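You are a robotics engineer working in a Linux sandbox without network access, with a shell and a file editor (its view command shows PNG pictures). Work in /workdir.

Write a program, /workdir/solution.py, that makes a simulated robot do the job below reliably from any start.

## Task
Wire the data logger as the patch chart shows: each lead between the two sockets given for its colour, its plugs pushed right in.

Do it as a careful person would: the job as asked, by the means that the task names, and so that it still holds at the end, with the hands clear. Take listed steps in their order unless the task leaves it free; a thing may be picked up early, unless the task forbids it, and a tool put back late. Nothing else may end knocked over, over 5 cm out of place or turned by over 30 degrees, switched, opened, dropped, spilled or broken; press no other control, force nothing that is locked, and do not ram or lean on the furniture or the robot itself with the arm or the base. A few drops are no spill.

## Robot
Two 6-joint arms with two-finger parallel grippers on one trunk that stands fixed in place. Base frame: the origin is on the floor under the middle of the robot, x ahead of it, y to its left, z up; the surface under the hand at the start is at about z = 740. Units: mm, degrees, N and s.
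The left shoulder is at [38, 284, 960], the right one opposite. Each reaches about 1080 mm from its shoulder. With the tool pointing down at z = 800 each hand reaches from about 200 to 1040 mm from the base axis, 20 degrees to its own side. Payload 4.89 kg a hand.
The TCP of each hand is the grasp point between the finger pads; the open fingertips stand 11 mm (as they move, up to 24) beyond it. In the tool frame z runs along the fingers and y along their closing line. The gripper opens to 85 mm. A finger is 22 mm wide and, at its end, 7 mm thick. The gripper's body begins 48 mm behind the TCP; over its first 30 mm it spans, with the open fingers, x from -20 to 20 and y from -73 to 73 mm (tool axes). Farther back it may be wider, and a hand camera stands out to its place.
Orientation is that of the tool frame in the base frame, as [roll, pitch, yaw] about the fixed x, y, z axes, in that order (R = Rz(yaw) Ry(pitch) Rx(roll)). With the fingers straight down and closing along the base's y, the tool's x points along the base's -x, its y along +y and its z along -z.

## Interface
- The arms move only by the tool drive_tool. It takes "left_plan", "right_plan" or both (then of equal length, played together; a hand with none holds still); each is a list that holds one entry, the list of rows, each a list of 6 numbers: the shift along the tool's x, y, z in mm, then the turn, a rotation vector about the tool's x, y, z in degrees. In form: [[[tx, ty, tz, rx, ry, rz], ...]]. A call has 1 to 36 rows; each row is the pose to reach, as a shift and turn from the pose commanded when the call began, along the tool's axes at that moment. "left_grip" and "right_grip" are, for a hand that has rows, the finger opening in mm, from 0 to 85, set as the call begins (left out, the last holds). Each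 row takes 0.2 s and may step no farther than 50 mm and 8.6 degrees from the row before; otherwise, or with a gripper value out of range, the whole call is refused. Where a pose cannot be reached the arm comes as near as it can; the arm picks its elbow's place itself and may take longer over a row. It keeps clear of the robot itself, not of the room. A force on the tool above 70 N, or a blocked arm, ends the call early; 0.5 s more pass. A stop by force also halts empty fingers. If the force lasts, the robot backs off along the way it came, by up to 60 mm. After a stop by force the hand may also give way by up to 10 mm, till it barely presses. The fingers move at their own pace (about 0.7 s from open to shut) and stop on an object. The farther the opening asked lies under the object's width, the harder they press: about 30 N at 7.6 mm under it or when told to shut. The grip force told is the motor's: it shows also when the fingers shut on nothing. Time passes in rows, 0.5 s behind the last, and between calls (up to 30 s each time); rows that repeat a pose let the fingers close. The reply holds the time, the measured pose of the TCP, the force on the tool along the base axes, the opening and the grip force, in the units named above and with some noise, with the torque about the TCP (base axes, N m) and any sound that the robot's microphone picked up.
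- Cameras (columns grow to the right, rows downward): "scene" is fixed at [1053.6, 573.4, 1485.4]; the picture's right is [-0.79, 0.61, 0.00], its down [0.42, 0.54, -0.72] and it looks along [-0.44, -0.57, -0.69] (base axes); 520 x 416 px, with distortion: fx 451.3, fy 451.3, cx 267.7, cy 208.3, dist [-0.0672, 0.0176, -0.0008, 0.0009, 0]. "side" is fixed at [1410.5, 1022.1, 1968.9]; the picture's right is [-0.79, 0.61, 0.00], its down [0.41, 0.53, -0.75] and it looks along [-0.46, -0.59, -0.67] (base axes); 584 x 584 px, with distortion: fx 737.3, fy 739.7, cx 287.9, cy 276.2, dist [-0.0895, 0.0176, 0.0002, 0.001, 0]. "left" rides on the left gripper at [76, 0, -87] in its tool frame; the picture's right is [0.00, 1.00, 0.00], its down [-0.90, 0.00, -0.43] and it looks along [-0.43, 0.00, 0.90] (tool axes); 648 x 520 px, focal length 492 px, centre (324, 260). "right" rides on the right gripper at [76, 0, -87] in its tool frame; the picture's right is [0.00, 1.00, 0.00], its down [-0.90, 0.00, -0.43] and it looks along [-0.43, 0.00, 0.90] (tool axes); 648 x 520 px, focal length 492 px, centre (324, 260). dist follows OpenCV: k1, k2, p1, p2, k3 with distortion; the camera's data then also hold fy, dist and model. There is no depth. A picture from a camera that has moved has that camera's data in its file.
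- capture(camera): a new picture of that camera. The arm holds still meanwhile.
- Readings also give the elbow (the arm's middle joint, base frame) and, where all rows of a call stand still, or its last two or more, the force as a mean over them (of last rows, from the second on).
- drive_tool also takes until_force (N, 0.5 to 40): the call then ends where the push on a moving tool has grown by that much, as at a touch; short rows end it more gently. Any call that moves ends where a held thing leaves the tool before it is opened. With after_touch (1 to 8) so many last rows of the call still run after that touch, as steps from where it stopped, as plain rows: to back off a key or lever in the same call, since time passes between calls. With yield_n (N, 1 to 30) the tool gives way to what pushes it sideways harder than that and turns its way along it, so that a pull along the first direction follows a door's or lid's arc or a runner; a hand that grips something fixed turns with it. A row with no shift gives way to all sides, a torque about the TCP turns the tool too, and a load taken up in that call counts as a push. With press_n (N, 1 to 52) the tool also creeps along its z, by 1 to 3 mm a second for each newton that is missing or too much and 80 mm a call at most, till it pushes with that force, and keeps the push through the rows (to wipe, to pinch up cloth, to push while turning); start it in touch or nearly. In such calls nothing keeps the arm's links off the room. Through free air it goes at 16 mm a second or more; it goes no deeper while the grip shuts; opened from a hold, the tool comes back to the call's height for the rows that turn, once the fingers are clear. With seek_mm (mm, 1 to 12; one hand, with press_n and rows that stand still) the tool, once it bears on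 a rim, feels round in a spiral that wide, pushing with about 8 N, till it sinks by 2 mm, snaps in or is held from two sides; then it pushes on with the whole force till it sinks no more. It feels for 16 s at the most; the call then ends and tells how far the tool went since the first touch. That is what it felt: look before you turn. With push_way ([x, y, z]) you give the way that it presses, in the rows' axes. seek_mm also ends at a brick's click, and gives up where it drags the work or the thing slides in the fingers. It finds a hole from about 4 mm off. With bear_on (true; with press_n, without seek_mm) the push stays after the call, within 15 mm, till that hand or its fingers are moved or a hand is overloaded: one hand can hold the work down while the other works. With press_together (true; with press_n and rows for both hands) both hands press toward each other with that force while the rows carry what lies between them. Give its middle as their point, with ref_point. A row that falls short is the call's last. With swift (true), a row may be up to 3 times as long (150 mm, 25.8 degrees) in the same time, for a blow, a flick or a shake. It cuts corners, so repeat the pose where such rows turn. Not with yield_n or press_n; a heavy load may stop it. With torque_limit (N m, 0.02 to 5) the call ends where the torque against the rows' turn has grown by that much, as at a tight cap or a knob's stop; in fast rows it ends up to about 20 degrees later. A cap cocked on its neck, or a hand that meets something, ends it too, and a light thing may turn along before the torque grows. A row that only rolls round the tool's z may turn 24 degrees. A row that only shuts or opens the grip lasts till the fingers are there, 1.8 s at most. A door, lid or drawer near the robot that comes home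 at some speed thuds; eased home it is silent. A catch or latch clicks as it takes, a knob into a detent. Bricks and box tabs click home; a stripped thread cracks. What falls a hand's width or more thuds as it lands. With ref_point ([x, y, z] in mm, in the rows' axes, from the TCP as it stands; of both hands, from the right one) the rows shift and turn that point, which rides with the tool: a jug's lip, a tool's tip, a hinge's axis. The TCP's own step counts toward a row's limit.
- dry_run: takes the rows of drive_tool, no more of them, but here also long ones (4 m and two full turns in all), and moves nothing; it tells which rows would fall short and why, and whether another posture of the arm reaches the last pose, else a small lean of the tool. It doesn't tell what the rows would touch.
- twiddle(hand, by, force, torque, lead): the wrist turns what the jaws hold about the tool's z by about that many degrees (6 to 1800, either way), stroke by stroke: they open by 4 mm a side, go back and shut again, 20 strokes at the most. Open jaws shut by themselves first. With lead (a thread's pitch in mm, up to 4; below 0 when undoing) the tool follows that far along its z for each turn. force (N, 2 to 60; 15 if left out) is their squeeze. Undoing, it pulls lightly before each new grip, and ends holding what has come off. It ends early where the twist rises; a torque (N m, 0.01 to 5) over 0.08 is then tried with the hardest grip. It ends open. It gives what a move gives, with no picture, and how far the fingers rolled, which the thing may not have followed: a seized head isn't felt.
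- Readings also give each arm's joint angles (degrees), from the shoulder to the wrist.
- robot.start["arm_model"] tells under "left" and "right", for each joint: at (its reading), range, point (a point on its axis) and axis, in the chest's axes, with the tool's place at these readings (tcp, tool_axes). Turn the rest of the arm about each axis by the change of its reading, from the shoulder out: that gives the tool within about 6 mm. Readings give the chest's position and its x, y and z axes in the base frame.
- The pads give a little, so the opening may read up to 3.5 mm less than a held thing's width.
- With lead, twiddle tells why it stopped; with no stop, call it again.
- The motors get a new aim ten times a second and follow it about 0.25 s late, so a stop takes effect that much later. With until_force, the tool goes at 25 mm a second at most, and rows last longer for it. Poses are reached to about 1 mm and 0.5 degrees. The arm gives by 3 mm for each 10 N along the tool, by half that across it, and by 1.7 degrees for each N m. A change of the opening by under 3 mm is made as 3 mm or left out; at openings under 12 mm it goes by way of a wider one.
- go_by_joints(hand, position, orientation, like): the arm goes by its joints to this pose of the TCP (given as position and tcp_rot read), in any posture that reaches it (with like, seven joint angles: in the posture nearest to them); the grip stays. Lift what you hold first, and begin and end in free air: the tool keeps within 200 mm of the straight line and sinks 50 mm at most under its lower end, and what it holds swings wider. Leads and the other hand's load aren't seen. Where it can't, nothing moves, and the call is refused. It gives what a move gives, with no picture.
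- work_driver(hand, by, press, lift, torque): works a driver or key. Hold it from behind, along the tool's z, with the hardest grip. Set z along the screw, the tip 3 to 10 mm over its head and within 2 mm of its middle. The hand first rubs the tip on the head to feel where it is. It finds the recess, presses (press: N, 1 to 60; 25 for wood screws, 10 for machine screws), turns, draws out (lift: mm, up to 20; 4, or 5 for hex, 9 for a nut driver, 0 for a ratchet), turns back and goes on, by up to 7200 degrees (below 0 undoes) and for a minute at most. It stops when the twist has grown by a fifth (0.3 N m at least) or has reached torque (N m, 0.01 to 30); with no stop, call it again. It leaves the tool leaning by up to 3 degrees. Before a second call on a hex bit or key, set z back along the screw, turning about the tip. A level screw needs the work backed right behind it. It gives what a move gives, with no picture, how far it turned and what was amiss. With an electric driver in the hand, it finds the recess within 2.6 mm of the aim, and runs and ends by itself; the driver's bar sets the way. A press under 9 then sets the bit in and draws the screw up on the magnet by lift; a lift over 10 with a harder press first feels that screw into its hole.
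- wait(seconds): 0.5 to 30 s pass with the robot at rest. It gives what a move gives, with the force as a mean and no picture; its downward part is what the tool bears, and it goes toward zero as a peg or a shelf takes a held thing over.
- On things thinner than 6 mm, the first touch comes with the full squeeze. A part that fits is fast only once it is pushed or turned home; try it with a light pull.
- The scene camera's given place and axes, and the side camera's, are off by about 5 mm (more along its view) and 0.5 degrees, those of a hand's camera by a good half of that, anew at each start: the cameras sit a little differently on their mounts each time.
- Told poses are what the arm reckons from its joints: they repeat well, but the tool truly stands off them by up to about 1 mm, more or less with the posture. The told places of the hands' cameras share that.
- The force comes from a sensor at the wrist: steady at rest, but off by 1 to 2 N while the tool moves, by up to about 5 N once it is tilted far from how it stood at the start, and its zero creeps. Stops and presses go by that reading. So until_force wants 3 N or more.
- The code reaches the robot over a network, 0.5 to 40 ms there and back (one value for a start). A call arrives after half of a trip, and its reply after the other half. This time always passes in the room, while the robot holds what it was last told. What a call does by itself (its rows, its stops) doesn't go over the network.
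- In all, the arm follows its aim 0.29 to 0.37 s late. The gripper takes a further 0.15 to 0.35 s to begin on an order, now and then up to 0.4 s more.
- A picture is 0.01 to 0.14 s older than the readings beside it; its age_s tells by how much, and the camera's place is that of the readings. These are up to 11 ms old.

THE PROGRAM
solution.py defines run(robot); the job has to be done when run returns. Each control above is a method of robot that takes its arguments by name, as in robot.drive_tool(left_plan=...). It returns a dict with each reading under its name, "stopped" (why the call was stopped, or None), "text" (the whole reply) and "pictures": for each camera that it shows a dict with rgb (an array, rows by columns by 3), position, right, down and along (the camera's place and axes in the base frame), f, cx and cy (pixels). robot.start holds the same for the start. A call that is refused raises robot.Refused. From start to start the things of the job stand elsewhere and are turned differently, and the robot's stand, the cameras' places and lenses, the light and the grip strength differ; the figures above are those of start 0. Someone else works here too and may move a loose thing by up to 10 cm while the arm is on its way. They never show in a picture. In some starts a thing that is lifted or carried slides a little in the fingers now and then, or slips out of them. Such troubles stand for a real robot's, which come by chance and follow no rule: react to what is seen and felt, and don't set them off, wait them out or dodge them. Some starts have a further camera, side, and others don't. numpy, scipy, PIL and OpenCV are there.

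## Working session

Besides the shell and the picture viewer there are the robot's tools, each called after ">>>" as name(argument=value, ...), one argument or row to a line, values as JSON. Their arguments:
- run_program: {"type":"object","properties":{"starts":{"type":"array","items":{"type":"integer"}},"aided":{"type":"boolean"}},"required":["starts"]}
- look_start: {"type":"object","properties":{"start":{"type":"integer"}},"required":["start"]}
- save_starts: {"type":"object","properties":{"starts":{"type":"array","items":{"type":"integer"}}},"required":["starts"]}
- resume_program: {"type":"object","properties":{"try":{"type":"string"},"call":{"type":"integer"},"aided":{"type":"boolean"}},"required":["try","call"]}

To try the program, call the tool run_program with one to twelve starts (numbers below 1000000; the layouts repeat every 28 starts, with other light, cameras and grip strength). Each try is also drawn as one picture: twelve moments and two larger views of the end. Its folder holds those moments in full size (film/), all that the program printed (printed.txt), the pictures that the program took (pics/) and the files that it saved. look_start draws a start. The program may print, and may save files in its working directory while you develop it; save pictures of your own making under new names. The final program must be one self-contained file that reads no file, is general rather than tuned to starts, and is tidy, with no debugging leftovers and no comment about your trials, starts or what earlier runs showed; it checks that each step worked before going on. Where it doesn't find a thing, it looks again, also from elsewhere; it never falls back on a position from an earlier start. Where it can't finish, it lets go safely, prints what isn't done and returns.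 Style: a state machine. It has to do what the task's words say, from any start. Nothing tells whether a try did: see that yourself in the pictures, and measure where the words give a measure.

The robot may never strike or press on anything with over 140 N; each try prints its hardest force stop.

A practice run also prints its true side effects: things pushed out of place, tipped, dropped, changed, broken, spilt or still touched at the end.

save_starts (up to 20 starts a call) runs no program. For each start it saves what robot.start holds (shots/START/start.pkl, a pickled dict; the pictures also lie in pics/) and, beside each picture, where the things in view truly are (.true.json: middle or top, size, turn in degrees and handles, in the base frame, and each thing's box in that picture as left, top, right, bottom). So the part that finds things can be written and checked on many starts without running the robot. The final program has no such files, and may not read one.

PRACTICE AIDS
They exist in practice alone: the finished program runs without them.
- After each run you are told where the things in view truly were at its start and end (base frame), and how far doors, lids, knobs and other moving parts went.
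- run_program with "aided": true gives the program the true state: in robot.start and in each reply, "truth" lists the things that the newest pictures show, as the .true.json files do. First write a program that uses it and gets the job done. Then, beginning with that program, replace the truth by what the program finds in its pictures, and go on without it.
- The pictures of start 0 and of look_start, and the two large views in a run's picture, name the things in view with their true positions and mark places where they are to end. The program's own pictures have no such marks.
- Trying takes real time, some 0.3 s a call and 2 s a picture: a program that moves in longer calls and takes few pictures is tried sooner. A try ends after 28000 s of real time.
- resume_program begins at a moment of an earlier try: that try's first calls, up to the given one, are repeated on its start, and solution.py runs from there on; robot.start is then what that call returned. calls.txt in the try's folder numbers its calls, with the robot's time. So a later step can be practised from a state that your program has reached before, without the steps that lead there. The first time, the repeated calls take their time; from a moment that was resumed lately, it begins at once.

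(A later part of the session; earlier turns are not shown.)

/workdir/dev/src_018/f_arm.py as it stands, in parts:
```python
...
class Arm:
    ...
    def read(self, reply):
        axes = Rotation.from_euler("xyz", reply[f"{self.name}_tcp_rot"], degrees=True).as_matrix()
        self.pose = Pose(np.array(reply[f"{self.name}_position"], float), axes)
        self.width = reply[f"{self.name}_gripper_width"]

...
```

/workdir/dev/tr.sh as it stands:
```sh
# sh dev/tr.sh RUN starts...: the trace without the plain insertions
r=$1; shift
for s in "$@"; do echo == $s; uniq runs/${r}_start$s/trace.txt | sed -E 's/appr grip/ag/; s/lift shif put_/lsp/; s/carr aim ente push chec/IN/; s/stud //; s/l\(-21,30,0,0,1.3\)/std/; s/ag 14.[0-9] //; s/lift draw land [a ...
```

View /workdir/view/a.png

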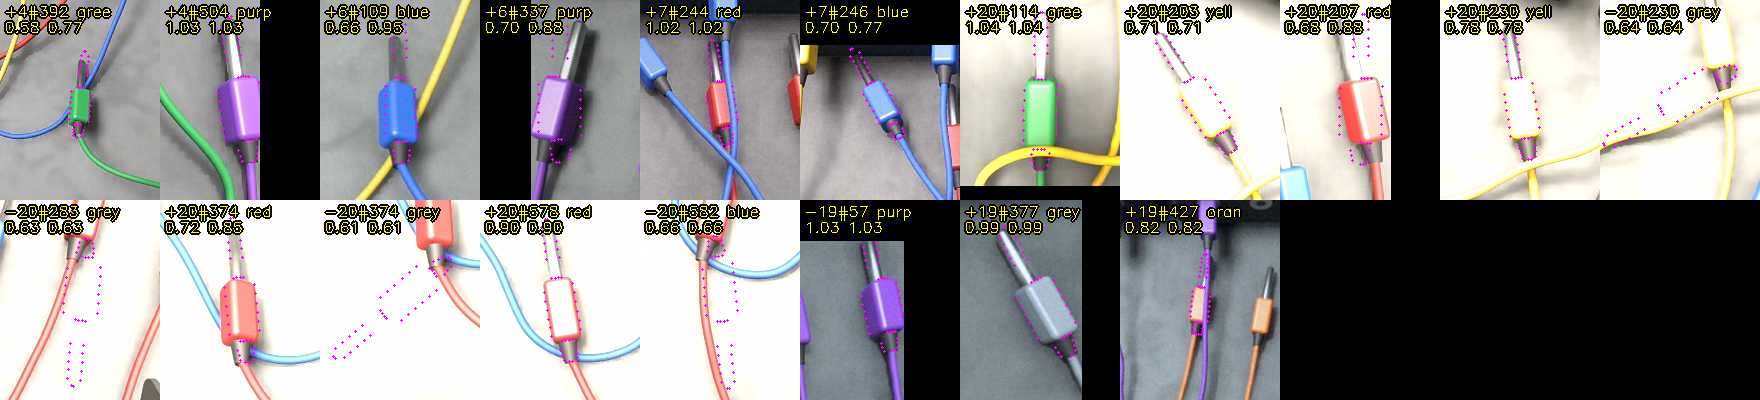

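>>> run_program(
  starts=[30,31,33,36,37,38,40,45,49,50,51,52],
  aided=true,
)

```text
start 30: the program ran to its end; ended at 1072 s after 494 calls; force stops 0; side effects: none; picture: runs/019_start30/film.png
truly, at the start (base frame, mm): green lead middle [980.0, 99.0, 743.0]; green plug middle [1010.0, -18.0, 747.0], turned -178.0 degrees; green plug middle [958.0, -20.0, 747.0], turned -178.0 degrees; yellow lead middle [888.0, 88.0, 743.0]; yellow plug middle [884.0, -33.0, 747.0], turned 166.0 degrees; yellow plug middle [834.0, -20.0, 747.0], turned 166.0 degrees; blue lead middle [791.0, 137.0, 743.0]; blue plug middle [777.0, 17.0, 747.0], turned 161.0 degrees; blue plug middle [728.0, 34.0, 747.0], turned 161.0 degrees; red lead middle [620.0, 128.0, 743.0]; red plug middle [667.0, 16.0, 747.0], turned -170.0 degrees; red plug middle [616.0, 7.0, 747.0], turned -170.0 degrees; purple lead middle [556.0, 96.0, 743.0]; purple plug middle [580.0, -22.0, 747.0], turned 179.0 degrees; purple plug middle [528.0, -21.0, 747.0], turned 179.0 degrees; orange lead middle [387.0, 115.0, 743.0]
truly, at the end (base frame, mm): green lead middle [773.0, 3.0, 768.0]; green plug middle [650.0, -83.0, 772.0], turned 180.0 degrees; green plug middle [894.0, -83.0, 772.0], turned -180.0 degrees; yellow lead middle [856.0, 28.0, 754.0]; yellow plug middle [936.0, -82.0, 772.0], turned -180.0 degrees; yellow plug middle [776.0, -83.0, 772.0], turned 180.0 degrees; blue lead middle [771.0, 28.0, 755.0]; blue plug middle [852.0, -83.0, 772.0], turned 180.0 degrees; blue plug middle [692.0, -83.0, 772.0], turned 180.0 degrees; red lead middle [861.0, 13.0, 761.0]; red plug middle [978.0, -83.0, 772.0], turned -180.0 degrees; red plug middle [734.0, -83.0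, 772.0], turned 179.0 degrees; purple lead middle [487.0, 33.0, 755.0]; purple plug middle [524.0, -83.0, 772.0], turned 180.0 degrees; purple plug middle [447.0, -83.0, 772.0], turned 180.0 degrees; orange lead middle [504.0, 23.0, 762.0]
seated 14 picks 19 sim 1071.8 real 1421

start 31: the program ran to its end; ended at 1143 s after 503 calls; force stops 0; side effects: none; picture: runs/019_start31/film.png
truly, at the start (base frame, mm): green lead middle [903.0, 96.0, 743.0]; green plug middle [976.0, -1.0, 747.0], turned -156.0 degrees; green plug middle [929.0, -23.0, 747.0], turned -156.0 degrees; yellow lead middle [850.0, 98.0, 744.0]; yellow plug middle [866.0, -24.0, 747.0], turned -178.0 degrees; yellow plug middle [816.0, -15.0, 747.0], turned 175.0 degrees; blue lead middle [766.0, 96.0, 743.0]; blue plug middle [769.0, -25.0, 747.0], turned 172.0 degrees; blue plug middle [719.0, -15.0, 747.0], turned 167.0 degrees; red lead middle [644.0, 96.0, 743.0]; red plug middle [667.0, -23.0, 747.0], turned -180.0 degrees; red plug middle [615.0, -23.0, 747.0], turned 180.0 degrees; purple lead middle [571.0, 93.0, 743.0]; purple plug middle [576.0, -29.0, 747.0], turned 168.0 degrees; purple plug middle [525.0, -18.0, 747.0], turned 168.0 degrees; orange lead middle [422.0, 124.0, 743.0]
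truly, at the end (base frame, mm): green lead middle [780.0, 12.0, 769.0]; green plug middle [894.0, -83.0, 772.0], turned 180.0 degrees; green plug middle [650.0, -83.0, 772.0], turned -180.0 degrees; yellow lead middle [852.0, 27.0, 753.0]; yellow plug middle [936.0, -83.0, 772.0], turned -180.0 degrees; yellow plug middle [776.0, -83.0, 772.0], turned 180.0 degrees; blue lead middle [769.0, 27.0, 754.0]; blue plug middle [852.0, -83.0, 772.0], turned -180.0 degrees; blue plug middle [692.0, -83.0, 772.0], turned 180.0 degrees; red lead middle [853.0, -2.0, 768.0]; red plug middle [734.0, -83.0, 772.0], turned 180.0 degrees; red plug middle [978.0, -83.0, 772.0], turned -180.0 degrees; purple lead middle [485.0, 33.0, 755.0]; purple plug middle [524.0, -83.0, 772.0], turned -180.0 degrees; purple plug middle [447.0, -83.0, 772.0], turned 180.0 degrees; orange lead middle [507.0, 23.0, 759.0]
seated 14 picks 19 sim 1142.6 real 1521

start 33: the program ran to its end; ended at 1138 s after 467 calls; force stops 0; side effects: none; picture: runs/019_start33/film.png
truly, at the start (base frame, mm): green lead middle [1027.0, 151.0, 743.0]; green plug middle [1002.0, 33.0, 747.0], turned 156.0 degrees; green plug middle [955.0, 54.0, 747.0], turned 156.0 degrees; yellow lead middle [829.0, 171.0, 743.0]; yellow plug middle [888.0, 66.0, 747.0], turned -163.0 degrees; yellow plug middle [839.0, 51.0, 747.0], turned -163.0 degrees; blue lead middle [725.0, 90.0, 743.0]; blue plug middle [778.0, -19.0, 747.0], turned -167.0 degrees; blue plug middle [727.0, -31.0, 747.0], turned -167.0 degrees; red lead middle [650.0, 102.0, 743.0]; red plug middle [662.0, -19.0, 747.0], turned 173.0 degrees; red plug middle [610.0, -12.0, 747.0], turned 173.0 degrees; purple lead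 middle [524.0, 85.0, 743.0]; purple plug middle [565.0, -29.0, 747.0], turned -173.0 degrees; purple plug middle [514.0, -35.0, 747.0], turned -173.0 degrees; orange lead middle [423.0, 137.0, 743.0]
truly, at the end (base frame, mm): green lead middle [772.0, 14.0, 761.0]; green plug middle [894.0, -83.0, 772.0], turned -17.0 degrees; green plug middle [650.0, -83.0, 772.0], turned 180.0 degrees; yellow lead middle [857.0, 27.0, 753.0]; yellow plug middle [936.0, -83.0, 772.0], turned -180.0 degrees; yellow plug middle [776.0, -83.0, 772.0], turned 180.0 degrees; blue lead middle [773.0, 28.0, 754.0]; blue plug middle [852.0, -83.0, 772.0], turned -180.0 degrees; blue plug middle [692.0, -83.0, 772.0], turned 180.0 degrees; red lead middle [857.0, -15.0, 771.0]; red plug middle [734.0, -83.0, 772.0], turned 180.0 degrees; red plug middle [978.0, -83.0, 772.0], turned -180.0 degrees; purple lead middle [486.0, 33.0, 755.0]; purple plug middle [524.0, -83.0, 772.0], turned -180.0 degrees; purple plug middle [447.0, -83.0, 772.0], turned 180.0 degrees; orange lead middle [505.0, 23.0, 760.0]
seated 14 picks 16 sim 1138.3 real 1544

start 36: the program ran to its end; ended at 980 s after 443 calls; force stops 0; side effects: none; picture: runs/019_start36/film.png
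truly, at the start (base frame, mm): green lead middle [968.0, 252.0, 743.0]; green plug middle [1016.0, 141.0, 747.0], turned -169.0 degrees; green plug middle [965.0, 131.0, 747.0], turned -169.0 degrees; yellow lead middle [876.0, 217.0, 743.0]; yellow plug middle [903.0, 99.0, 747.0], turned -180.0 degrees; yellow plug middle [851.0, 99.0, 747.0], turned -180.0 degrees; blue lead middle [761.0, 211.0, 743.0]; blue plug middle [768.0, 90.0, 747.0], turned 170.0 degrees; blue plug middle [716.0, 99.0, 747.0], turned 170.0 degrees; red lead middle [669.0, 211.0, 743.0]; red plug middle [674.0, 90.0, 747.0], turned 170.0 degrees; red plug middle [623.0, 99.0, 747.0], turned 170.0 degrees; purple lead middle [533.0, 230.0, 743.0]; purple plug middle [576.0, 117.0, 747.0], turned -172.0 degrees; purple plug middle [524.0, 110.0, 747.0], turned -172.0 degrees; orange lead middle [464.0, 279.0, 743.0]
truly, at the end (base frame, mm): green lead middle [782.0, 109.0, 772.0]; green plug middle [650.0, 17.0, 772.0], turned 180.0 degrees; green plug middle [894.0, 17.0, 772.0], turned 180.0 degrees; yellow lead middle [855.0, 127.0, 753.0]; yellow plug middle [936.0, 17.0, 772.0], turned -180.0 degrees; yellow plug middle [776.0, 17.0, 772.0], turned 180.0 degrees; blue lead middle [773.0, 128.0, 755.0]; blue plug middle [852.0, 17.0, 772.0], turned -180.0 degrees; blue plug middle [692.0, 17.0, 772.0], turned 180.0 degrees; red lead middle [852.0, 96.0, 769.0]; red plug middle [734.0, 17.0, 772.0], turned 180.0 degrees; red plug middle [978.0, 17.0, 772.0], turned -179.0 degrees; purple lead middle [487.0, 133.0, 755.0]; purple plug middle [524.0, 17.0, 772.0], turned -180.0 degrees; purple plug middle [447.0, 17.0, 772.0], turned 180.0 degrees; orange lead middle [503.0, 122.0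, 762.0]
seated 14 picks 15 sim 980.3 real 1336

start 37: the program ran to its end; ended at 987 s after 434 calls; force stops 0; side effects: none; picture: runs/019_start37/film.png
truly, at the start (base frame, mm): green lead middle [962.0, 208.0, 741.0]; green plug middle [969.0, 87.0, 747.0], turned 171.0 degrees; green plug middle [918.0, 95.0, 747.0], turned 171.0 degrees; yellow lead middle [861.0, 85.0, 743.0]; yellow plug middle [897.0, -30.0, 747.0], turned -175.0 degrees; yellow plug middle [845.0, -35.0, 747.0], turned -175.0 degrees; blue lead middle [708.0, 91.0, 743.0]; blue plug middle [765.0, -16.0, 747.0], turned -164.0 degrees; blue plug middle [715.0, -29.0, 747.0], turned -164.0 degrees; red lead middle [658.0, 111.0, 744.0]; red plug middle [668.0, -13.0, 747.0], turned 176.0 degrees; red plug middle [619.0, 0.0, 747.0], turned 174.0 degrees; purple lead middle [554.0, 105.0, 743.0]; purple plug middle [566.0, -15.0, 747.0], turned 173.0 degrees; purple plug middle [514.0, -9.0, 747.0], turned 173.0 degrees; orange lead middle [416.0, 147.0, 743.0]
truly, at the end (base frame, mm): green lead middle [782.0, 10.0, 771.0]; green plug middle [650.0, -83.0, 772.0], turned 180.0 degrees; green plug middle [894.0, -83.0, 772.0], turned 180.0 degrees; yellow lead middle [856.0, 27.0, 753.0]; yellow plug middle [936.0, -83.0, 772.0], turned -180.0 degrees; yellow plug middle [776.0, -83.0, 772.0], turned 180.0 degrees; blue lead middle [772.0, 28.0, 755.0]; blue plug middle [852.0, -83.0, 772.0], turned -180.0 degrees; blue plug middle [692.0, -83.0, 772.0], turned 180.0 degrees; red lead middle [853.0, -4.0, 770.0]; red plug middle [734.0, -83.0, 772.0], turned 180.0 degrees; red plug middle [978.0, -83.0, 772.0], turned -180.0 degrees; purple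 lead middle [459.0, 27.0, 780.0]; purple plug middle [524.0, -83.0, 772.0], turned -180.0 degrees; purple plug middle [447.0, -83.0, 772.0], turned -180.0 degrees; orange lead middle [507.0, 22.0, 757.0]
seated 14 picks 16 sim 986.7 real 1384

start 38: the program ran to its end; ended at 1161 s after 490 calls; force stops 0; side effects: none; picture: runs/019_start38/film.png
truly, at the start (base frame, mm): green lead middle [932.0, 135.0, 743.0]; green plug middle [972.0, 21.0, 747.0], turned -173.0 degrees; green plug middle [920.0, 15.0, 747.0], turned -173.0 degrees; yellow lead middle [866.0, 181.0, 743.0]; yellow plug middle [877.0, 60.0, 747.0], turned 173.0 degrees; yellow plug middle [826.0, 67.0, 747.0], turned 173.0 degrees; blue lead middle [710.0, 146.0, 743.0]; blue plug middle [768.0, 39.0, 747.0], turned -164.0 degrees; blue plug middle [718.0, 25.0, 747.0], turned -164.0 degrees; red lead middle [631.0, 160.0, 743.0]; red plug middle [673.0, 47.0, 747.0], turned -172.0 degrees; red plug middle [622.0, 40.0, 747.0], turned -172.0 degrees; purple lead middle [549.0, 168.0, 743.0]; purple plug middle [577.0, 51.0, 747.0], turned -179.0 degrees; purple plug middle [525.0, 50.0, 747.0], turned -179.0 degrees; orange lead middle [421.0, 173.0, 743.0]
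truly, at the end (base frame, mm): green lead middle [781.0, 63.0, 775.0]; green plug middle [894.0, -33.0, 772.0], turned 180.0 degrees; green plug middle [650.0, -33.0, 772.0], turned 180.0 degrees; yellow lead middle [854.0, 77.0, 753.0]; yellow plug middle [936.0, -33.0, 772.0], turned -180.0 degrees; yellow plug middle [776.0, -33.0, 772.0], turned 180.0 degrees; blue lead middle [770.0, 78.0, 754.0]; blue plug middle [852.0, -33.0, 772.0], turned -180.0 degrees; blue plug middle [692.0, -33.0, 772.0], turned 180.0 degrees; red lead middle [853.0, 48.0, 768.0]; red plug middle [734.0, -33.0, 772.0], turned 180.0 degrees; red plug middle [978.0, -33.0, 772.0], turned -180.0 degrees; purple lead middle [486.0, 83.0, 755.0]; purple plug middle [524.0, -33.0, 772.0], turned -180.0 degrees; purple plug middle [447.0, -33.0, 772.0], turned 180.0 degrees; orange lead middle [504.0, 73.0, 760.0]
seated 14 picks 17 sim 1160.7 real 1577

start 40: the program ran to its end; ended at 1331 s after 596 calls; force stops 0; side effects: none; picture: runs/019_start40/film.png
truly, at the start (base frame, mm): green lead middle [1006.0, 154.0, 743.0]; green plug middle [1008.0, 32.0, 747.0], turned 168.0 degrees; green plug middle [957.0, 43.0, 747.0], turned 168.0 degrees; yellow lead middle [905.0, 154.0, 743.0]; yellow plug middle [909.0, 33.0, 747.0], turned 170.0 degrees; yellow plug middle [858.0, 43.0, 747.0], turned 170.0 degrees; blue lead middle [751.0, 168.0, 743.0]; blue plug middle [805.0, 59.0, 747.0], turned -166.0 degrees; blue plug middle [754.0, 47.0, 747.0], turned -166.0 degrees; red lead middle [672.0, 157.0, 743.0]; red plug middle [693.0, 38.0, 747.0], turned 177.0 degrees; red plug middle [641.0, 40.0, 747.0], turned 177.0 degrees; purple lead middle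 [523.0, 178.0, 743.0]; purple plug middle [555.0, 61.0, 747.0], turned -177.0 degrees; purple plug middle [503.0, 59.0, 747.0], turned -177.0 degrees; orange lead middle [451.0, 179.0, 743.0]
truly, at the end (base frame, mm): green lead middle [773.0, 64.0, 761.0]; green plug middle [894.0, -33.0, 772.0], turned -180.0 degrees; green plug middle [650.0, -33.0, 772.0], turned 180.0 degrees; yellow lead middle [859.0, 77.0, 755.0]; yellow plug middle [936.0, -33.0, 772.0], turned -180.0 degrees; yellow plug middle [776.0, -33.0, 772.0], turned 180.0 degrees; blue lead middle [788.0, 76.0, 755.0]; blue plug middle [852.0, -33.0, 772.0], turned 180.0 degrees; blue plug middle [692.0, -33.0, 772.0], turned 180.0 degrees; red lead middle [859.0, 33.0, 768.0]; red plug middle [978.0, -33.0, 772.0], turned -180.0 degrees; red plug middle [734.0, -33.0, 772.0], turned 180.0 degrees; purple lead middle [485.0, 83.0, 754.0]; purple plug middle [524.0, -33.0, 772.0], turned -180.0 degrees; purple plug middle [447.0, -33.0, 772.0], turned -180.0 degrees; orange lead middle [505.0, 73.0, 758.0]
seated 14 picks 22 sim 1330.7 real 1735

start 45: the program ran to its end; ended at 1226 s after 557 calls; force stops 0; side effects: none; picture: runs/019_start45/film.png
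truly, at the start (base frame, mm): green lead middle [955.0, 166.0, 743.0]; green plug middle [972.0, 47.0, 747.0], turned 176.0 degrees; green plug middle [920.0, 50.0, 747.0], turned 176.0 degrees; yellow lead middle [838.0, 121.0, 743.0]; yellow plug middle [871.0, 4.0, 747.0], turned -176.0 degrees; yellow plug middle [820.0, 1.0, 747.0], turned -176.0 degrees; blue lead middle [749.0, 85.0, 743.0]; blue plug middle [780.0, -32.0, 747.0], turned -177.0 degrees; blue plug middle [729.0, -34.0, 747.0], turned -177.0 degrees; red lead middle [637.0, 86.0, 743.0]; red plug middle [664.0, -32.0, 747.0], turned -180.0 degrees; red plug middle [612.0, -32.0, 747.0], turned -180.0 degrees; purple lead middle [640.0, 182.0, 743.0]; purple plug middle [643.0, 59.0, 747.0], turned 169.0 degrees; purple plug middle [592.0, 72.0, 747.0], turned 175.0 degrees; orange lead middle [494.0, 126.0, 743.0]
truly, at the end (base frame, mm): green lead middle [773.0, 15.0, 763.0]; green plug middle [894.0, -83.0, 772.0], turned -180.0 degrees; green plug middle [650.0, -83.0, 772.0], turned 180.0 degrees; yellow lead middle [855.0, 28.0, 755.0]; yellow plug middle [936.0, -83.0, 772.0], turned -180.0 degrees; yellow plug middle [776.0, -83.0, 772.0], turned 180.0 degrees; blue lead middle [770.0, 28.0, 755.0]; blue plug middle [852.0, -83.0, 772.0], turned -180.0 degrees; blue plug middle [692.0, -83.0, 772.0], turned 180.0 degrees; red lead middle [858.0, 14.0, 761.0]; red plug middle [978.0, -83.0, 772.0], turned -180.0 degrees; red plug middle [734.0, -83.0, 772.0], turned 180.0 degrees; purple lead middle [485.0, 34.0, 762.0]; purple plug middle [524.0, -83.0, 772.0], turned 180.0 degrees; purple plug middle [447.0, -83.0, 772.0], turned 180.0 degrees; orange lead middle [506.0,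 22.0, 756.0]
seated 14 picks 20 sim 1226.5 real 1652

start 49: the program ran to its end; ended at 1129 s after 495 calls; force stops 0; side effects: none; picture: runs/019_start49/film.png
truly, at the start (base frame, mm): green lead middle [1021.0, 126.0, 743.0]; green plug middle [996.0, 8.0, 747.0], turned 156.0 degrees; green plug middle [949.0, 29.0, 747.0], turned 156.0 degrees; yellow lead middle [856.0, 161.0, 743.0]; yellow plug middle [895.0, 47.0, 747.0], turned -173.0 degrees; yellow plug middle [844.0, 41.0, 747.0], turned -173.0 degrees; blue lead middle [695.0, 99.0, 743.0]; blue plug middle [771.0, 3.0, 747.0], turned -152.0 degrees; blue plug middle [723.0, -18.0, 747.0], turned -156.0 degrees; red lead middle [633.0, 117.0, 744.0]; red plug middle [673.0, 2.0, 747.0], turned -172.0 degrees; red plug middle [621.0, -3.0, 747.0], turned -176.0 degrees; purple lead middle [521.0, 120.0, 743.0]; purple plug middle [564.0, 7.0, 747.0], turned -172.0 degrees; purple plug middle [513.0, -1.0, 747.0], turned -172.0 degrees; orange lead middle [439.0, 101.0, 743.0]
truly, at the end (base frame, mm): green lead middle [782.0, 12.0, 774.0]; green plug middle [894.0, -83.0, 772.0], turned 180.0 degrees; green plug middle [650.0, -83.0, 772.0], turned 180.0 degrees; yellow lead middle [855.0, 27.0, 753.0]; yellow plug middle [936.0, -83.0, 772.0], turned -180.0 degrees; yellow plug middle [776.0, -83.0, 772.0], turned 180.0 degrees; blue lead middle [772.0, 28.0, 754.0]; blue plug middle [852.0, -83.0, 772.0], turned -180.0 degrees; blue plug middle [692.0, -83.0, 772.0], turned 180.0 degrees; red lead middle [854.0, -2.0, 768.0]; red plug middle [734.0, -83.0, 772.0], turned 180.0 degrees; red plug middle [978.0, -83.0, 772.0], turned -180.0 degrees; purple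 lead middle [486.0, 33.0, 755.0]; purple plug middle [524.0, -83.0, 772.0], turned -180.0 degrees; purple plug middle [447.0, -83.0, 772.0], turned 180.0 degrees; orange lead middle [505.0, 23.0, 760.0]
seated 14 picks 18 sim 1128.5 real 1515

start 50: the simulator could not run this start; take another

start 51: the program ran to its end; ended at 1180 s after 518 calls; force stops 0; side effects: none; picture: runs/019_start51/film.png
truly, at the start (base frame, mm): green lead middle [958.0, 113.0, 743.0]; green plug middle [989.0, -4.0, 747.0], turned -178.0 degrees; green plug middle [937.0, -6.0, 747.0], turned -178.0 degrees; yellow lead middle [781.0, 225.0, 739.0]; yellow plug middle [816.0, 109.0, 747.0], turned -176.0 degrees; yellow plug middle [764.0, 105.0, 747.0], turned -176.0 degrees; blue lead middle [745.0, 112.0, 743.0]; blue plug middle [765.0, -7.0, 747.0], turned 177.0 degrees; blue plug middle [713.0, -5.0, 747.0], turned 177.0 degrees; red lead middle [656.0, 105.0, 743.0]; red plug middle [669.0, -16.0, 747.0], turned 174.0 degrees; red plug middle [617.0, -10.0, 747.0], turned 174.0 degrees; purple lead middle [500.0, 94.0, 743.0]; purple plug middle [558.0, -12.0, 747.0], turned -164.0 degrees; purple plug middle [508.0, -27.0, 747.0], turned -164.0 degrees; orange lead middle [410.0, 146.0, 743.0]
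truly, at the end (base frame, mm): green lead middle [780.0, 13.0, 776.0]; green plug middle [894.0, -83.0, 772.0], turned 180.0 degrees; green plug middle [650.0, -83.0, 772.0], turned 180.0 degrees; yellow lead middle [868.0, 26.0, 755.0]; yellow plug middle [936.0, -83.0, 772.0], turned -180.0 degrees; yellow plug middle [776.0, -83.0, 772.0], turned 180.0 degrees; blue lead middle [772.0, 28.0, 754.0]; blue plug middle [852.0, -83.0, 772.0], turned -180.0 degrees; blue plug middle [692.0, -83.0, 772.0], turned 179.0 degrees; red lead middle [852.0, 3.0, 766.0]; red plug middle [734.0, -83.0, 772.0], turned 180.0 degrees; red plug middle [978.0, -83.0, 772.0], turned -180.0 degrees; purple lead middle [487.0, 33.0, 755.0]; purple plug middle [524.0, -83.0, 772.0], turned -180.0 degrees; purple plug middle [447.0, -83.0, 772.0], turned 180.0 degrees; orange lead middle [505.0, 23.0, 760.0]
seated 14 picks 18 sim 1179.5 real 1634

start 52: the program ran to its end; ended at 1113 s after 505 calls; force stops 0; side effects: none; picture: runs/019_start52/film.png
truly, at the start (base frame, mm): green lead middle [949.0, 172.0, 743.0]; green plug middle [968.0, 53.0, 747.0], turned 177.0 degrees; green plug middle [916.0, 56.0, 747.0], turned 177.0 degrees; yellow lead middle [872.0, 146.0, 743.0]; yellow plug middle [876.0, 19.0, 747.0], turned 174.0 degrees; yellow plug middle [827.0, 40.0, 747.0], turned 172.0 degrees; blue lead middle [799.0, 180.0, 743.0]; blue plug middle [771.0, 61.0, 747.0], turned 156.0 degrees; blue plug middle [725.0, 86.0, 747.0], turned 151.0 degrees; red lead middle [665.0, 183.0, 743.0]; red plug middle [664.0, 62.0, 747.0], turned 167.0 degrees; red plug middle [614.0, 74.0, 747.0], turned 167.0 degrees; purple lead middle [529.0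, 151.0, 743.0]; purple plug middle [557.0, 33.0, 747.0], turned -179.0 degrees; purple plug middle [505.0, 32.0, 747.0], turned -179.0 degrees; orange lead middle [430.0, 137.0, 743.0]
truly, at the end (base frame, mm): green lead middle [774.0, 64.0, 760.0]; green plug middle [894.0, -33.0, 772.0], turned -180.0 degrees; green plug middle [650.0, -33.0, 772.0], turned 180.0 degrees; yellow lead middle [855.0, 78.0, 755.0]; yellow plug middle [936.0, -33.0, 772.0], turned -180.0 degrees; yellow plug middle [776.0, -33.0, 772.0], turned 180.0 degrees; blue lead middle [771.0, 78.0, 755.0]; blue plug middle [852.0, -33.0, 772.0], turned -180.0 degrees; blue plug middle [692.0, -33.0, 772.0], turned 180.0 degrees; red lead middle [856.0, 53.0, 772.0]; red plug middle [734.0, -33.0, 772.0], turned 180.0 degrees; red plug middle [978.0, -33.0, 772.0], turned 180.0 degrees; purple lead middle [487.0, 83.0, 755.0]; purple plug middle [524.0, -33.0, 772.0], turned -180.0 degrees; purple plug middle [447.0, -33.0, 772.0], turned 180.0 degrees; orange lead middle [503.0, 72.0, 761.0]
seated 14 picks 18 sim 1113.1 real 1543
```

```bash
cd /workdir && cp solution.py dev/solution_019.py && sh dev/tr.sh 019 30 31 33 36 37 38 40 45 49 51 52 | cut -c1-130 | grep -v '^find read' | grep -vE 'std H\(373,115,0\) IN -?0\.[0-9] surv oG $' ; grep -B8 -A1 "seen gap" runs/019_start30/log.txt | grep -A9 -B3 -m2 "936" | cut -c1-190 | head -30
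```

```text
== 30
#19 ~ blue(202,100,-19): std>(193,166,0) ag 13.9 lsp 
#38 1 yellow(95,50,-14): l(-21,30,15,0,1.3) ag 13.9 lift IN 0.8 
#59 4 yellow(146,62,-14): std ag 13.9 lift IN 0.1 surv bgrpoG 
#87 6 blue(248,120,-2): std ag 13.9 lift IN -0.0 
#109 3 blue(189,163,3): std ag 13.9 lift IN -0.7 surv grpoG 
#138 ~ red(310,98,9): std>(315,134,0) ag 13.9 lsp 
#157 2 green(18,62,2): l(-25,40,15,0,1.3) ag 13.9 lift IN -0.5 
#181 7 green(-33,64,2): l(-21,40,15,0,1.3) ag 13.9 lift IN -0.2 surv rpoG 
#207 0 red(311,127,4): std ag 13.9 H(120,145,0) IN -0.7 surv rpoG 
#245 5 red(113,158,-16): l(16,8,0,0,1.3)>(65,183,15) ag 6.5 lsp 
#264 5 red(71,179,-46): l(-21,30,15,14,1.3)>(40,155,35) lsp 
#283 5 red(60,149,-16): l(-21,30,15,0,1.3) ag 13.9 lift IN -0.3 surv poG 
#309 ~ orange(522,97,21): std>(549,167,15) ag 13.9 lsp 
#328 ~ orange(519,156,45): 
#332 11 purple(450,62,-0): std ag 13.9 lift IN 0.2 
#353 10 purple(398,61,-1): std ag 13.9 lift IN -0.0 surv oG 
#376 12 orange(570,82,28): std ag 13.9 H(373,115,0) IN -0.1 surv oG 
#439 9 grey(632,124,26): l(-21,22,0,0,1.3) ag 13.9 lift IN 0.1 
#464 13 grey(676,97,26): std ag 13.9 lift IN 0.2 insp fini
== 31
#19 ~ blue(210,58,-9): std>(205,166,0) lsp 
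#38 ~ green(47,61,25): std>(3,171,35) lsp 
#57 4 yellow(163,68,-5): std H(122,100,0) IN -0.1 surv ybrgpoG 
#96 ~ blue(183,148,28): 
#127 6 blue(255,95,13): std H(126,100,0) IN -0.1 surv brgpoG 
#244 2 green(26,142,13): l(-12,30,0,14,1.3)>(66,183,15) lsp 
#284 7 green(30,205,35): l(-21,50,-45,14,1.3)>(41,155,35) lsp 
#329 ~ orange(528,89,1): l(16,8,0,0,1.3)>(544,182,0) ag 6.2 lsp 
#392 8 orange(544,179,-2): l(-21,30,0,0,5.0) H(570,100,0) IN -0.1 surv oG 
#428 12 orange(559,108,-30): l(-25,22,-15,0,1.3) lift IN -0.0 surv G 
== 33
#19 ~ yellow(138,134,17): 
#23 3 blue(199,64,13): sear sear 
#29 3 blue(199,64,13): std H(206,100,0) IN 0.0 surv byrgpoG 
#96 1 yellow(131,145,5): l(-80,8,0,0,0.2)>(93,119,15) ag 3.1 lsp 
#114 1 yellow(94,121,13): std H(122,115,0) IN 0.1 surv yrgpoG 
#231 7 green(26,139,-20): l(-21,30,30,0,1.3) H(272,130,0) IN -0.1 surv gpoG 
#270 2 green(225,102,87): l(-21,30,-30,0,1.3) ag 18.7 let_ 
#306 ~ orange(512,107,9): 
== 36
#19 ~ blue(211,74,-10): std>(214,150,0) lsp 
#38 1 yellow(75,83,1): std lift IN 1.1 rese push chec -0.1 
#99 3 blue(213,146,-1): std H(222,100,0) IN -0.0 surv brgpoG 
#186 0 red(356,83,-10): std lift IN 1.0 rese push chec 0.9 surv gpoG 
#277 ~ orange(505,141,-8): 
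#327 12 orange(556,148,-7): std H(405,130,0) IN -0.1 surv oG 
#388 9 grey(656,90,9): l(-21,15,-30,0,1.3) lift IN 0.7 
== 37
#19 ~ blue(212,67,16): std>(220,134,0) lsp 
#86 6 blue(263,54,14): std H(214,130,0) IN -0.1 surv brgpoG 
#253 ~ orange(529,113,3): l(-21,30,15,0,1.3)>(547,183,15) lsp 
#318 8 orange(540,171,10): std H(434,130,0) IN -0.1 surv oG 
#357 12 orange(463,114,-36): l(-25,30,-30,0,1.3) lift IN -0.3 surv G 
== 38
#19 ~ blue(209,73,16): std>(225,134,0) lsp 
#38 ~ green(57,47,7): std>(45,183,15) lsp 
#57 ~ green(66,164,-26): 
#61 4 yellow(153,99,-7): l(-21,30,-15,0,1.3) H(130,100,0) IN 0.1 surv ybgrpoG 
#126 3 blue(205,109,15): std H(214,130,0) IN 0.1 surv bgrpoG 
#242 2 green(8,114,-15): l(-21,30,30,0,1.3) H(340,115,0) IN -0.2 surv gpoG 
#307 ~ orange(522,91,4): l(16,8,0,0,1.3)>(540,182,0) ag 6.4 lsp 
#326 ~ orange(519,162,18): 
== 40
#19 ~ orange(526,91,-12): 
#23 11 purple(474,91,3): std ag 13.9 H(435,100,0) IN -0.4 surv pbyrgoG 
#63 10 purple(438,103,28): std ag 13.9 lift IN -0.2 surv byrgoG 
#90 ~ yellow(120,76,-10): l(-21,30,-15,0,1.3)>(115,150,0) ag 13.9 lsp 
#109 ~ red(285,71,-3): std>(292,166,0) ag 13.9 lsp 
#128 ~ yellow(138,136,-27): l(-21,30,-15,0,1.3)>(109,118,0) ag 13.9 lsp 
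#147 3 blue(172,92,13): std ag 13.9 lift IN -0.2 
#168 6 blue(222,80,13): std ag 13.9 lift IN -0.3 surv yrgoG 
#195 1 yellow(70,68,-15): l(-21,30,15,0,1.3) ag 13.9 lift IN -0.1 
#216 4 yellow(117,110,-12): sear 
#220 4 yellow(129,128,165): std ag 0.0 let_ 
#231 4 yellow(136,100,-20): l(16,8,0,0,1.3)>(131,182,0) ag 6.3 lsp 
#252 4 yellow(143,176,-52): l(-21,30,15,0,1.3) ag 13.9 lift IN -0.1 surv rgoG 
#279 ~ green(21,76,-10): l(-21,40,15,0,1.3)>(16,135,15) ag 13.9 lsp 
#298 ~ green(34,117,-16): l(-21,30,15,0,1.3)>(42,167,15) ag 13.9 lsp 
#317 5 red(333,87,23): std ag 13.9 H(388,100,0) IN -0.3 surv rgoG 
#355 0 red(383,114,-66): std ag 13.9 lift IN -0.1 surv goG 
#381 2 green(-31,66,-8): l(-21,30,30,14,1.3)>(-20,187,35) lsp 
#400 2 green(-15,177,-1): l(-21,30,15,0,1.3) ag 13.9 H(228,130,0) IN -0.4 surv goG 
#441 7 green(217,139,-48): l(-21,30,0,0,5.0) ag 13.9 lift IN -0.2 surv oG 
#464 12 orange(577,101,-11): std ag 13.9 H(373,115,0) IN -0.2 surv oG 
#502 8 orange(386,122,47): std ag 13.9 lift IN -0.2 surv G 
#528 9 grey(637,104,-24): std ag 13.9 lift IN -0.1 
#549 13 grey(686,124,-22): std ag 13.9 lift IN -0.4 insp rese push chec -0.1 insp fini
== 45
#19 ~ green(58,133,-4): std>(56,183,15) lsp 
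#38 ~ blue(197,51,2): std>(215,150,0) lsp 
#57 ~ blue(175,99,24): l(-25,30,0,14,1.3)>(195,182,0) lsp 
#126 6 blue(248,52,11): std H(214,130,0) IN 0.0 surv brgoGp 
#193 0 red(314,52,-6): l(-21,15,0,0,1.3) H(216,100,0) IN 0.1 surv rgoGp 
#233 ~ green(69,164,-7): 
#266 2 green(5,130,-1): l(-21,40,15,0,1.3) H(252,130,0) IN 0.0 surv goGp 
#335 ~ purple(378,136,-29): l(16,8,0,0,1.3)>(355,119,-15) ag 6.2 lsp 
#354 ~ purple(407,150,-42): std>(387,167,-15) lsp 
#373 12 orange(552,108,-21): std lift carr aim ente push with take put_ 
== 49
#19 ~ blue(205,86,27): std>(219,134,0) ag 13.9 lsp 
#38 1 yellow(81,130,7): l(-21,40,30,0,1.3)>(27,151,15) ag 13.9 lsp 
#57 1 yellow(82,130,6): std ag 13.9 lift IN 0.0 
#79 4 yellow(134,124,6): l(-21,30,15,0,1.3) ag 13.9 lift IN 0.0 surv brgpoG 
#106 3 blue(205,123,21): std ag 13.9 H(222,130,0) IN -0.1 surv brgpoG 
#144 6 blue(230,133,-48): std ag 13.9 lift IN -0.1 surv rgpoG sear 
#173 ~ green(43,134,-15): l(-21,30,15,0,1.3)>(52,183,15) ag 13.9 lsp 
#192 5 red(304,85,4): std ag 13.9 lift IN 0.0 
#214 0 red(356,80,4): std ag 13.9 lift IN -0.0 surv gpoG 
#243 2 green(-20,92,-7): l(-25,40,30,0,1.3) ag 13.9 H(252,130,0) IN 0.0 surv gpoG 
#282 7 green(240,145,-54): l(-21,22,0,0,5.0) ag 13.9 lift IN 0.4 surv poG 
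#308 ~ orange(520,64,-4): std>(542,183,-15) ag 13.9 lsp 
#327 ~ orange(527,168,19): 
#331 11 purple(464,82,9): std ag 13.9 lift IN 0.3 
#354 10 purple(413,90,9): std ag 13.9 lift IN 0.3 surv oG 
#379 12 orange(573,119,19): l(-21,30,15,0,1.3) ag 13.9 H(373,115,0) IN 0.2 surv oG 
#415 8 orange(375,129,50): std ag 13.9 lift IN 0.1 surv G 
#440 9 grey(625,55,25): std ag 13.9 lift IN -0.0 
#463 13 grey(672,34,20): l(-21,22,0,0,1.3) ag 13.9 lift IN 0.3 insp fini
== 51
#19 ~ yellow(214,188,4): 
#23 6 blue(266,78,-3): std H(118,100,0) IN -0.2 surv bygrpoG 
#64 ~ yellow(173,165,33): l(-21,30,0,14,1.3)>(117,187,35) ag 15.2 lsp 
#111 ~ green(40,77,-5): l(-21,30,15,0,1.3)>(38,167,15) lsp 
#130 ~ green(59,153,-28): l(-21,30,30,0,1.3)>(54,199,15) lsp 
#149 1 yellow(127,170,37): std H(162,130,0) IN -0.1 surv yrgpoG 
#266 2 green(-7,106,-12): l(-21,40,30,0,1.3) H(252,130,0) IN -0.7 surv gpoG 
#307 7 green(242,145,-50): l(-21,15,0,0,5.0) lift IN -0.2 surv poG 
#332 ~ orange(519,118,11): std>(541,183,15) lsp 
#351 ~ orange(520,165,22): 
== 52
#19 ~ blue(209,95,-24): 
#23 ~ green(62,89,-3): std>(44,182,0) lsp 
#90 6 blue(256,120,-29): std H(214,130,0) IN -0.1 surv bgrpoG 
#159 ~ red(315,96,-13): std>(308,150,0) lsp 
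#178 2 green(11,103,-26): l(-21,30,15,14,1.3)>(4,107,35) lsp 
#197 2 green(16,104,-7): l(-21,40,15,0,1.3) H(220,130,0) IN -0.2 surv grpoG 
#239 7 green(224,153,-61): l(-21,30,0,0,5.0) lift IN 0.2 surv rpoG 
#313 ~ orange(511,55,5): std>(546,166,0) lsp 
#332 ~ orange(502,133,30): 
#385 12 orange(561,61,19): std H(405,130,0) IN 0.0 surv oG 
   #57 t113.4 l rows4 {'left_grip': 21.0} [932.2, -59.7, 792.2] f [-1.31, 0.85, 0.65] w 20.8 0.0
   #58 t116.6 l rows9 {'until_force': 10} [921.2, -25.0, 835.7] f [-0.3, -0.5, 1.0] w 20.8 0.1
   #59 capture
   seen gap 0.8 ERR [-0.5  1.7  0.6] yaw 1.2 tilt est -1.8 true 0 at [936.0, -82.0, 772.0] [-0.2 -0.7  0.1]
[choose] t=116.6
--
   #77 t149.3 l rows11 {'until_force': 36} [777.0, -59.7, 792.3] f [-7.2, 28.2, 3.5] w 13.9 38.1 heard: snap
      SHORT by 10.2 mm 1.3 deg
   #78 t150.4 l rows2  [776.9, -59.8, 792.3] f [-1.1, 1.7, 0.0] w 13.9 38.2
   gap -0.5
[check] t=150.4
   #79 t152.3 l rows4 {'left_grip': 21.0} [776.9, -59.7, 792.3] f [-0.97, 1.1, 0.45] w 20.8 0.1
   #80 t155.5 l rows9 {'until_force': 10} [777.2, -24.5, 837.3] f [-1.4, 0.9, 0.4] w 20.8 0.1
```

View /workdir/runs/019_start37/film.png

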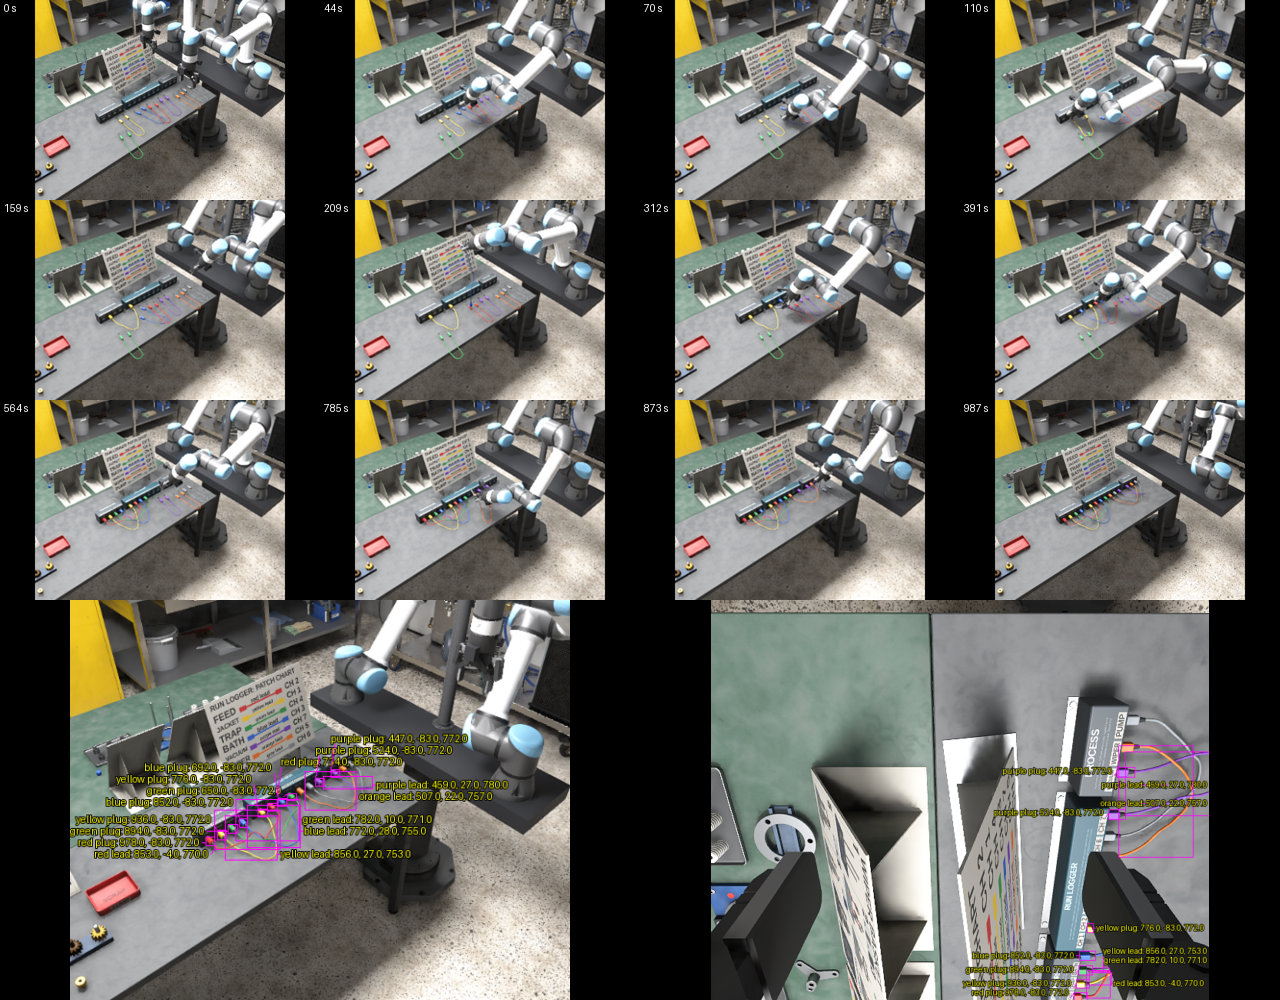

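```bash
cd /workdir && cat > dev/gaps.py <<'EOF'
import re,glob,sys,collections
rows=[]
for f in sorted(sum((glob.glob(f'/workdir/runs/{r}_start*/log.txt') for r in sys.argv[1].split(',')),[])):
    t=open(f).read()
    for m in re.finditer(r'\[push\][^\[]*?   gap (-?[\d.]+)\n\[check\].*?seen gap (-?[\d.]+) ?(?:ERR .*? at \[(\d+)\.0, (-?\d+)\.0, (\d+)\.0\])?',t,re.S):
        blk=m.group(0)
        if blk.count('[push]')>1 or blk.count('[check]')>1: continue
        y=m.group(4) and (int(m.group(4))+183)%50
        rows.append((f.split('/')[-2],float(m.group(1)),float(m.group(2)),y,'snap' in blk,blk,m.group(3)))
c=collections.defaultdict(list)
for r in rows: c[r[3],r[4]].append(r)
import numpy as np
for k,v in sorted(c.items(),key=str): print(k,len(v),'arm gap',np.percentile([r[1] for r in v],[0,10,50,90,100]).round(1),'seen',np.percentile([r[2] for r in v],[0,10,50,90,100]).round(1))
for r in rows:
    if r[3]==1:
        print(r[0],r[6],r[1],r[2]);print('\n'.join(l[:150] for l in r[5].split('[check]')[0].splitlines() if '#' in l))
EOF
python dev/gaps.py 018,019
```

```text
(no output)
```

```bash
cd /workdir && sed -i "s/\\\\\[push\\\\\]\[^\\\\\[\]\*?   gap/\\\\[push\\\\] t=(?:(?!\\\\n\\\\[).)*?   gap/" dev/gaps.py && grep -n finditer dev/gaps.py && python dev/gaps.py 018,019
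```

```text
5:    for m in re.finditer(r'\[push\] t=(?:(?!\n\[).)*?   gap (-?[\d.]+)\n\[check\].*?seen gap (-?[\d.]+) ?(?:ERR .*? at \[(\d+)\.0, (-?\d+)\.0, (\d+)\.0\])?',t,re.S):
(0, False) 15 arm gap [-1.  -0.8  0.1  0.5  0.6] seen [-0.4 -0.3 -0.1  0.3  0.9]
(0, True) 217 arm gap [-1.8 -0.4 -0.1  0.2  0.7] seen [-1.3 -0.3 -0.1  0.1  1.1]
(1, False) 1 arm gap [0.8 0.8 0.8 0.8 0.8] seen [-0.7 -0.7 -0.7 -0.7 -0.7]
(1, True) 3 arm gap [-0.2 -0.1  0.1  0.4  0.5] seen [-0.8 -0.5  0.6  0.8  0.8]
(None, False) 6 arm gap [-0.3 -0.2  0.2  0.8  1.2] seen [-0.4 -0.2  0.   0.4  0.7]
(None, True) 86 arm gap [-1.5 -0.5 -0.   0.6  1.5] seen [-0.6 -0.4 -0.1  0.2  0.4]
018_start14 936 0.1 0.6
   #59 t115.0 l rows11 {'until_force': 36} [933.7, -10.6, 792.4] f [-10.4, 24.3, 1.5] w 14.1 35.6 heard: snap
   #60 t116.1 l rows2  [933.6, -10.6, 792.5] f [-1.0, -0.1, -1.0] w 14.1 35.6
018_start4 986 0.8 -0.7
   #344 t814.5 r rows5 {'until_force': 36} [971.8, -163.8, 788.5] f [5.2, 30.1, -2.7] w 14.0 39.6
   #345 t815.6 r rows2  [971.8, -163.8, 788.4] f [-0.6, 6.7, -1.3] w 14.0 40.2
018_start7 1028 0.5 -0.8
   #378 t830.6 r rows9 {'until_force': 36} [1015.1, -163.4, 787.9] f [4.6, 26.3, -0.1] w 14.1 36.9 heard: snap
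   #379 t831.6 r rows2  [1015.1, -163.4, 788.0] f [4.2, 5.8, -0.3] w 14.1 36.9
019_start30 936 -0.2 0.8
   #55 t110.4 l rows11 {'until_force': 36} [932.2, -59.7, 792.1] f [-8.7, 24.7, 2.9] w 13.9 37.2 heard: snap
   #56 t111.5 l rows2  [932.2, -59.7, 792.2] f [-1.6, 1.7, 0.3] w 13.9 38.0
```

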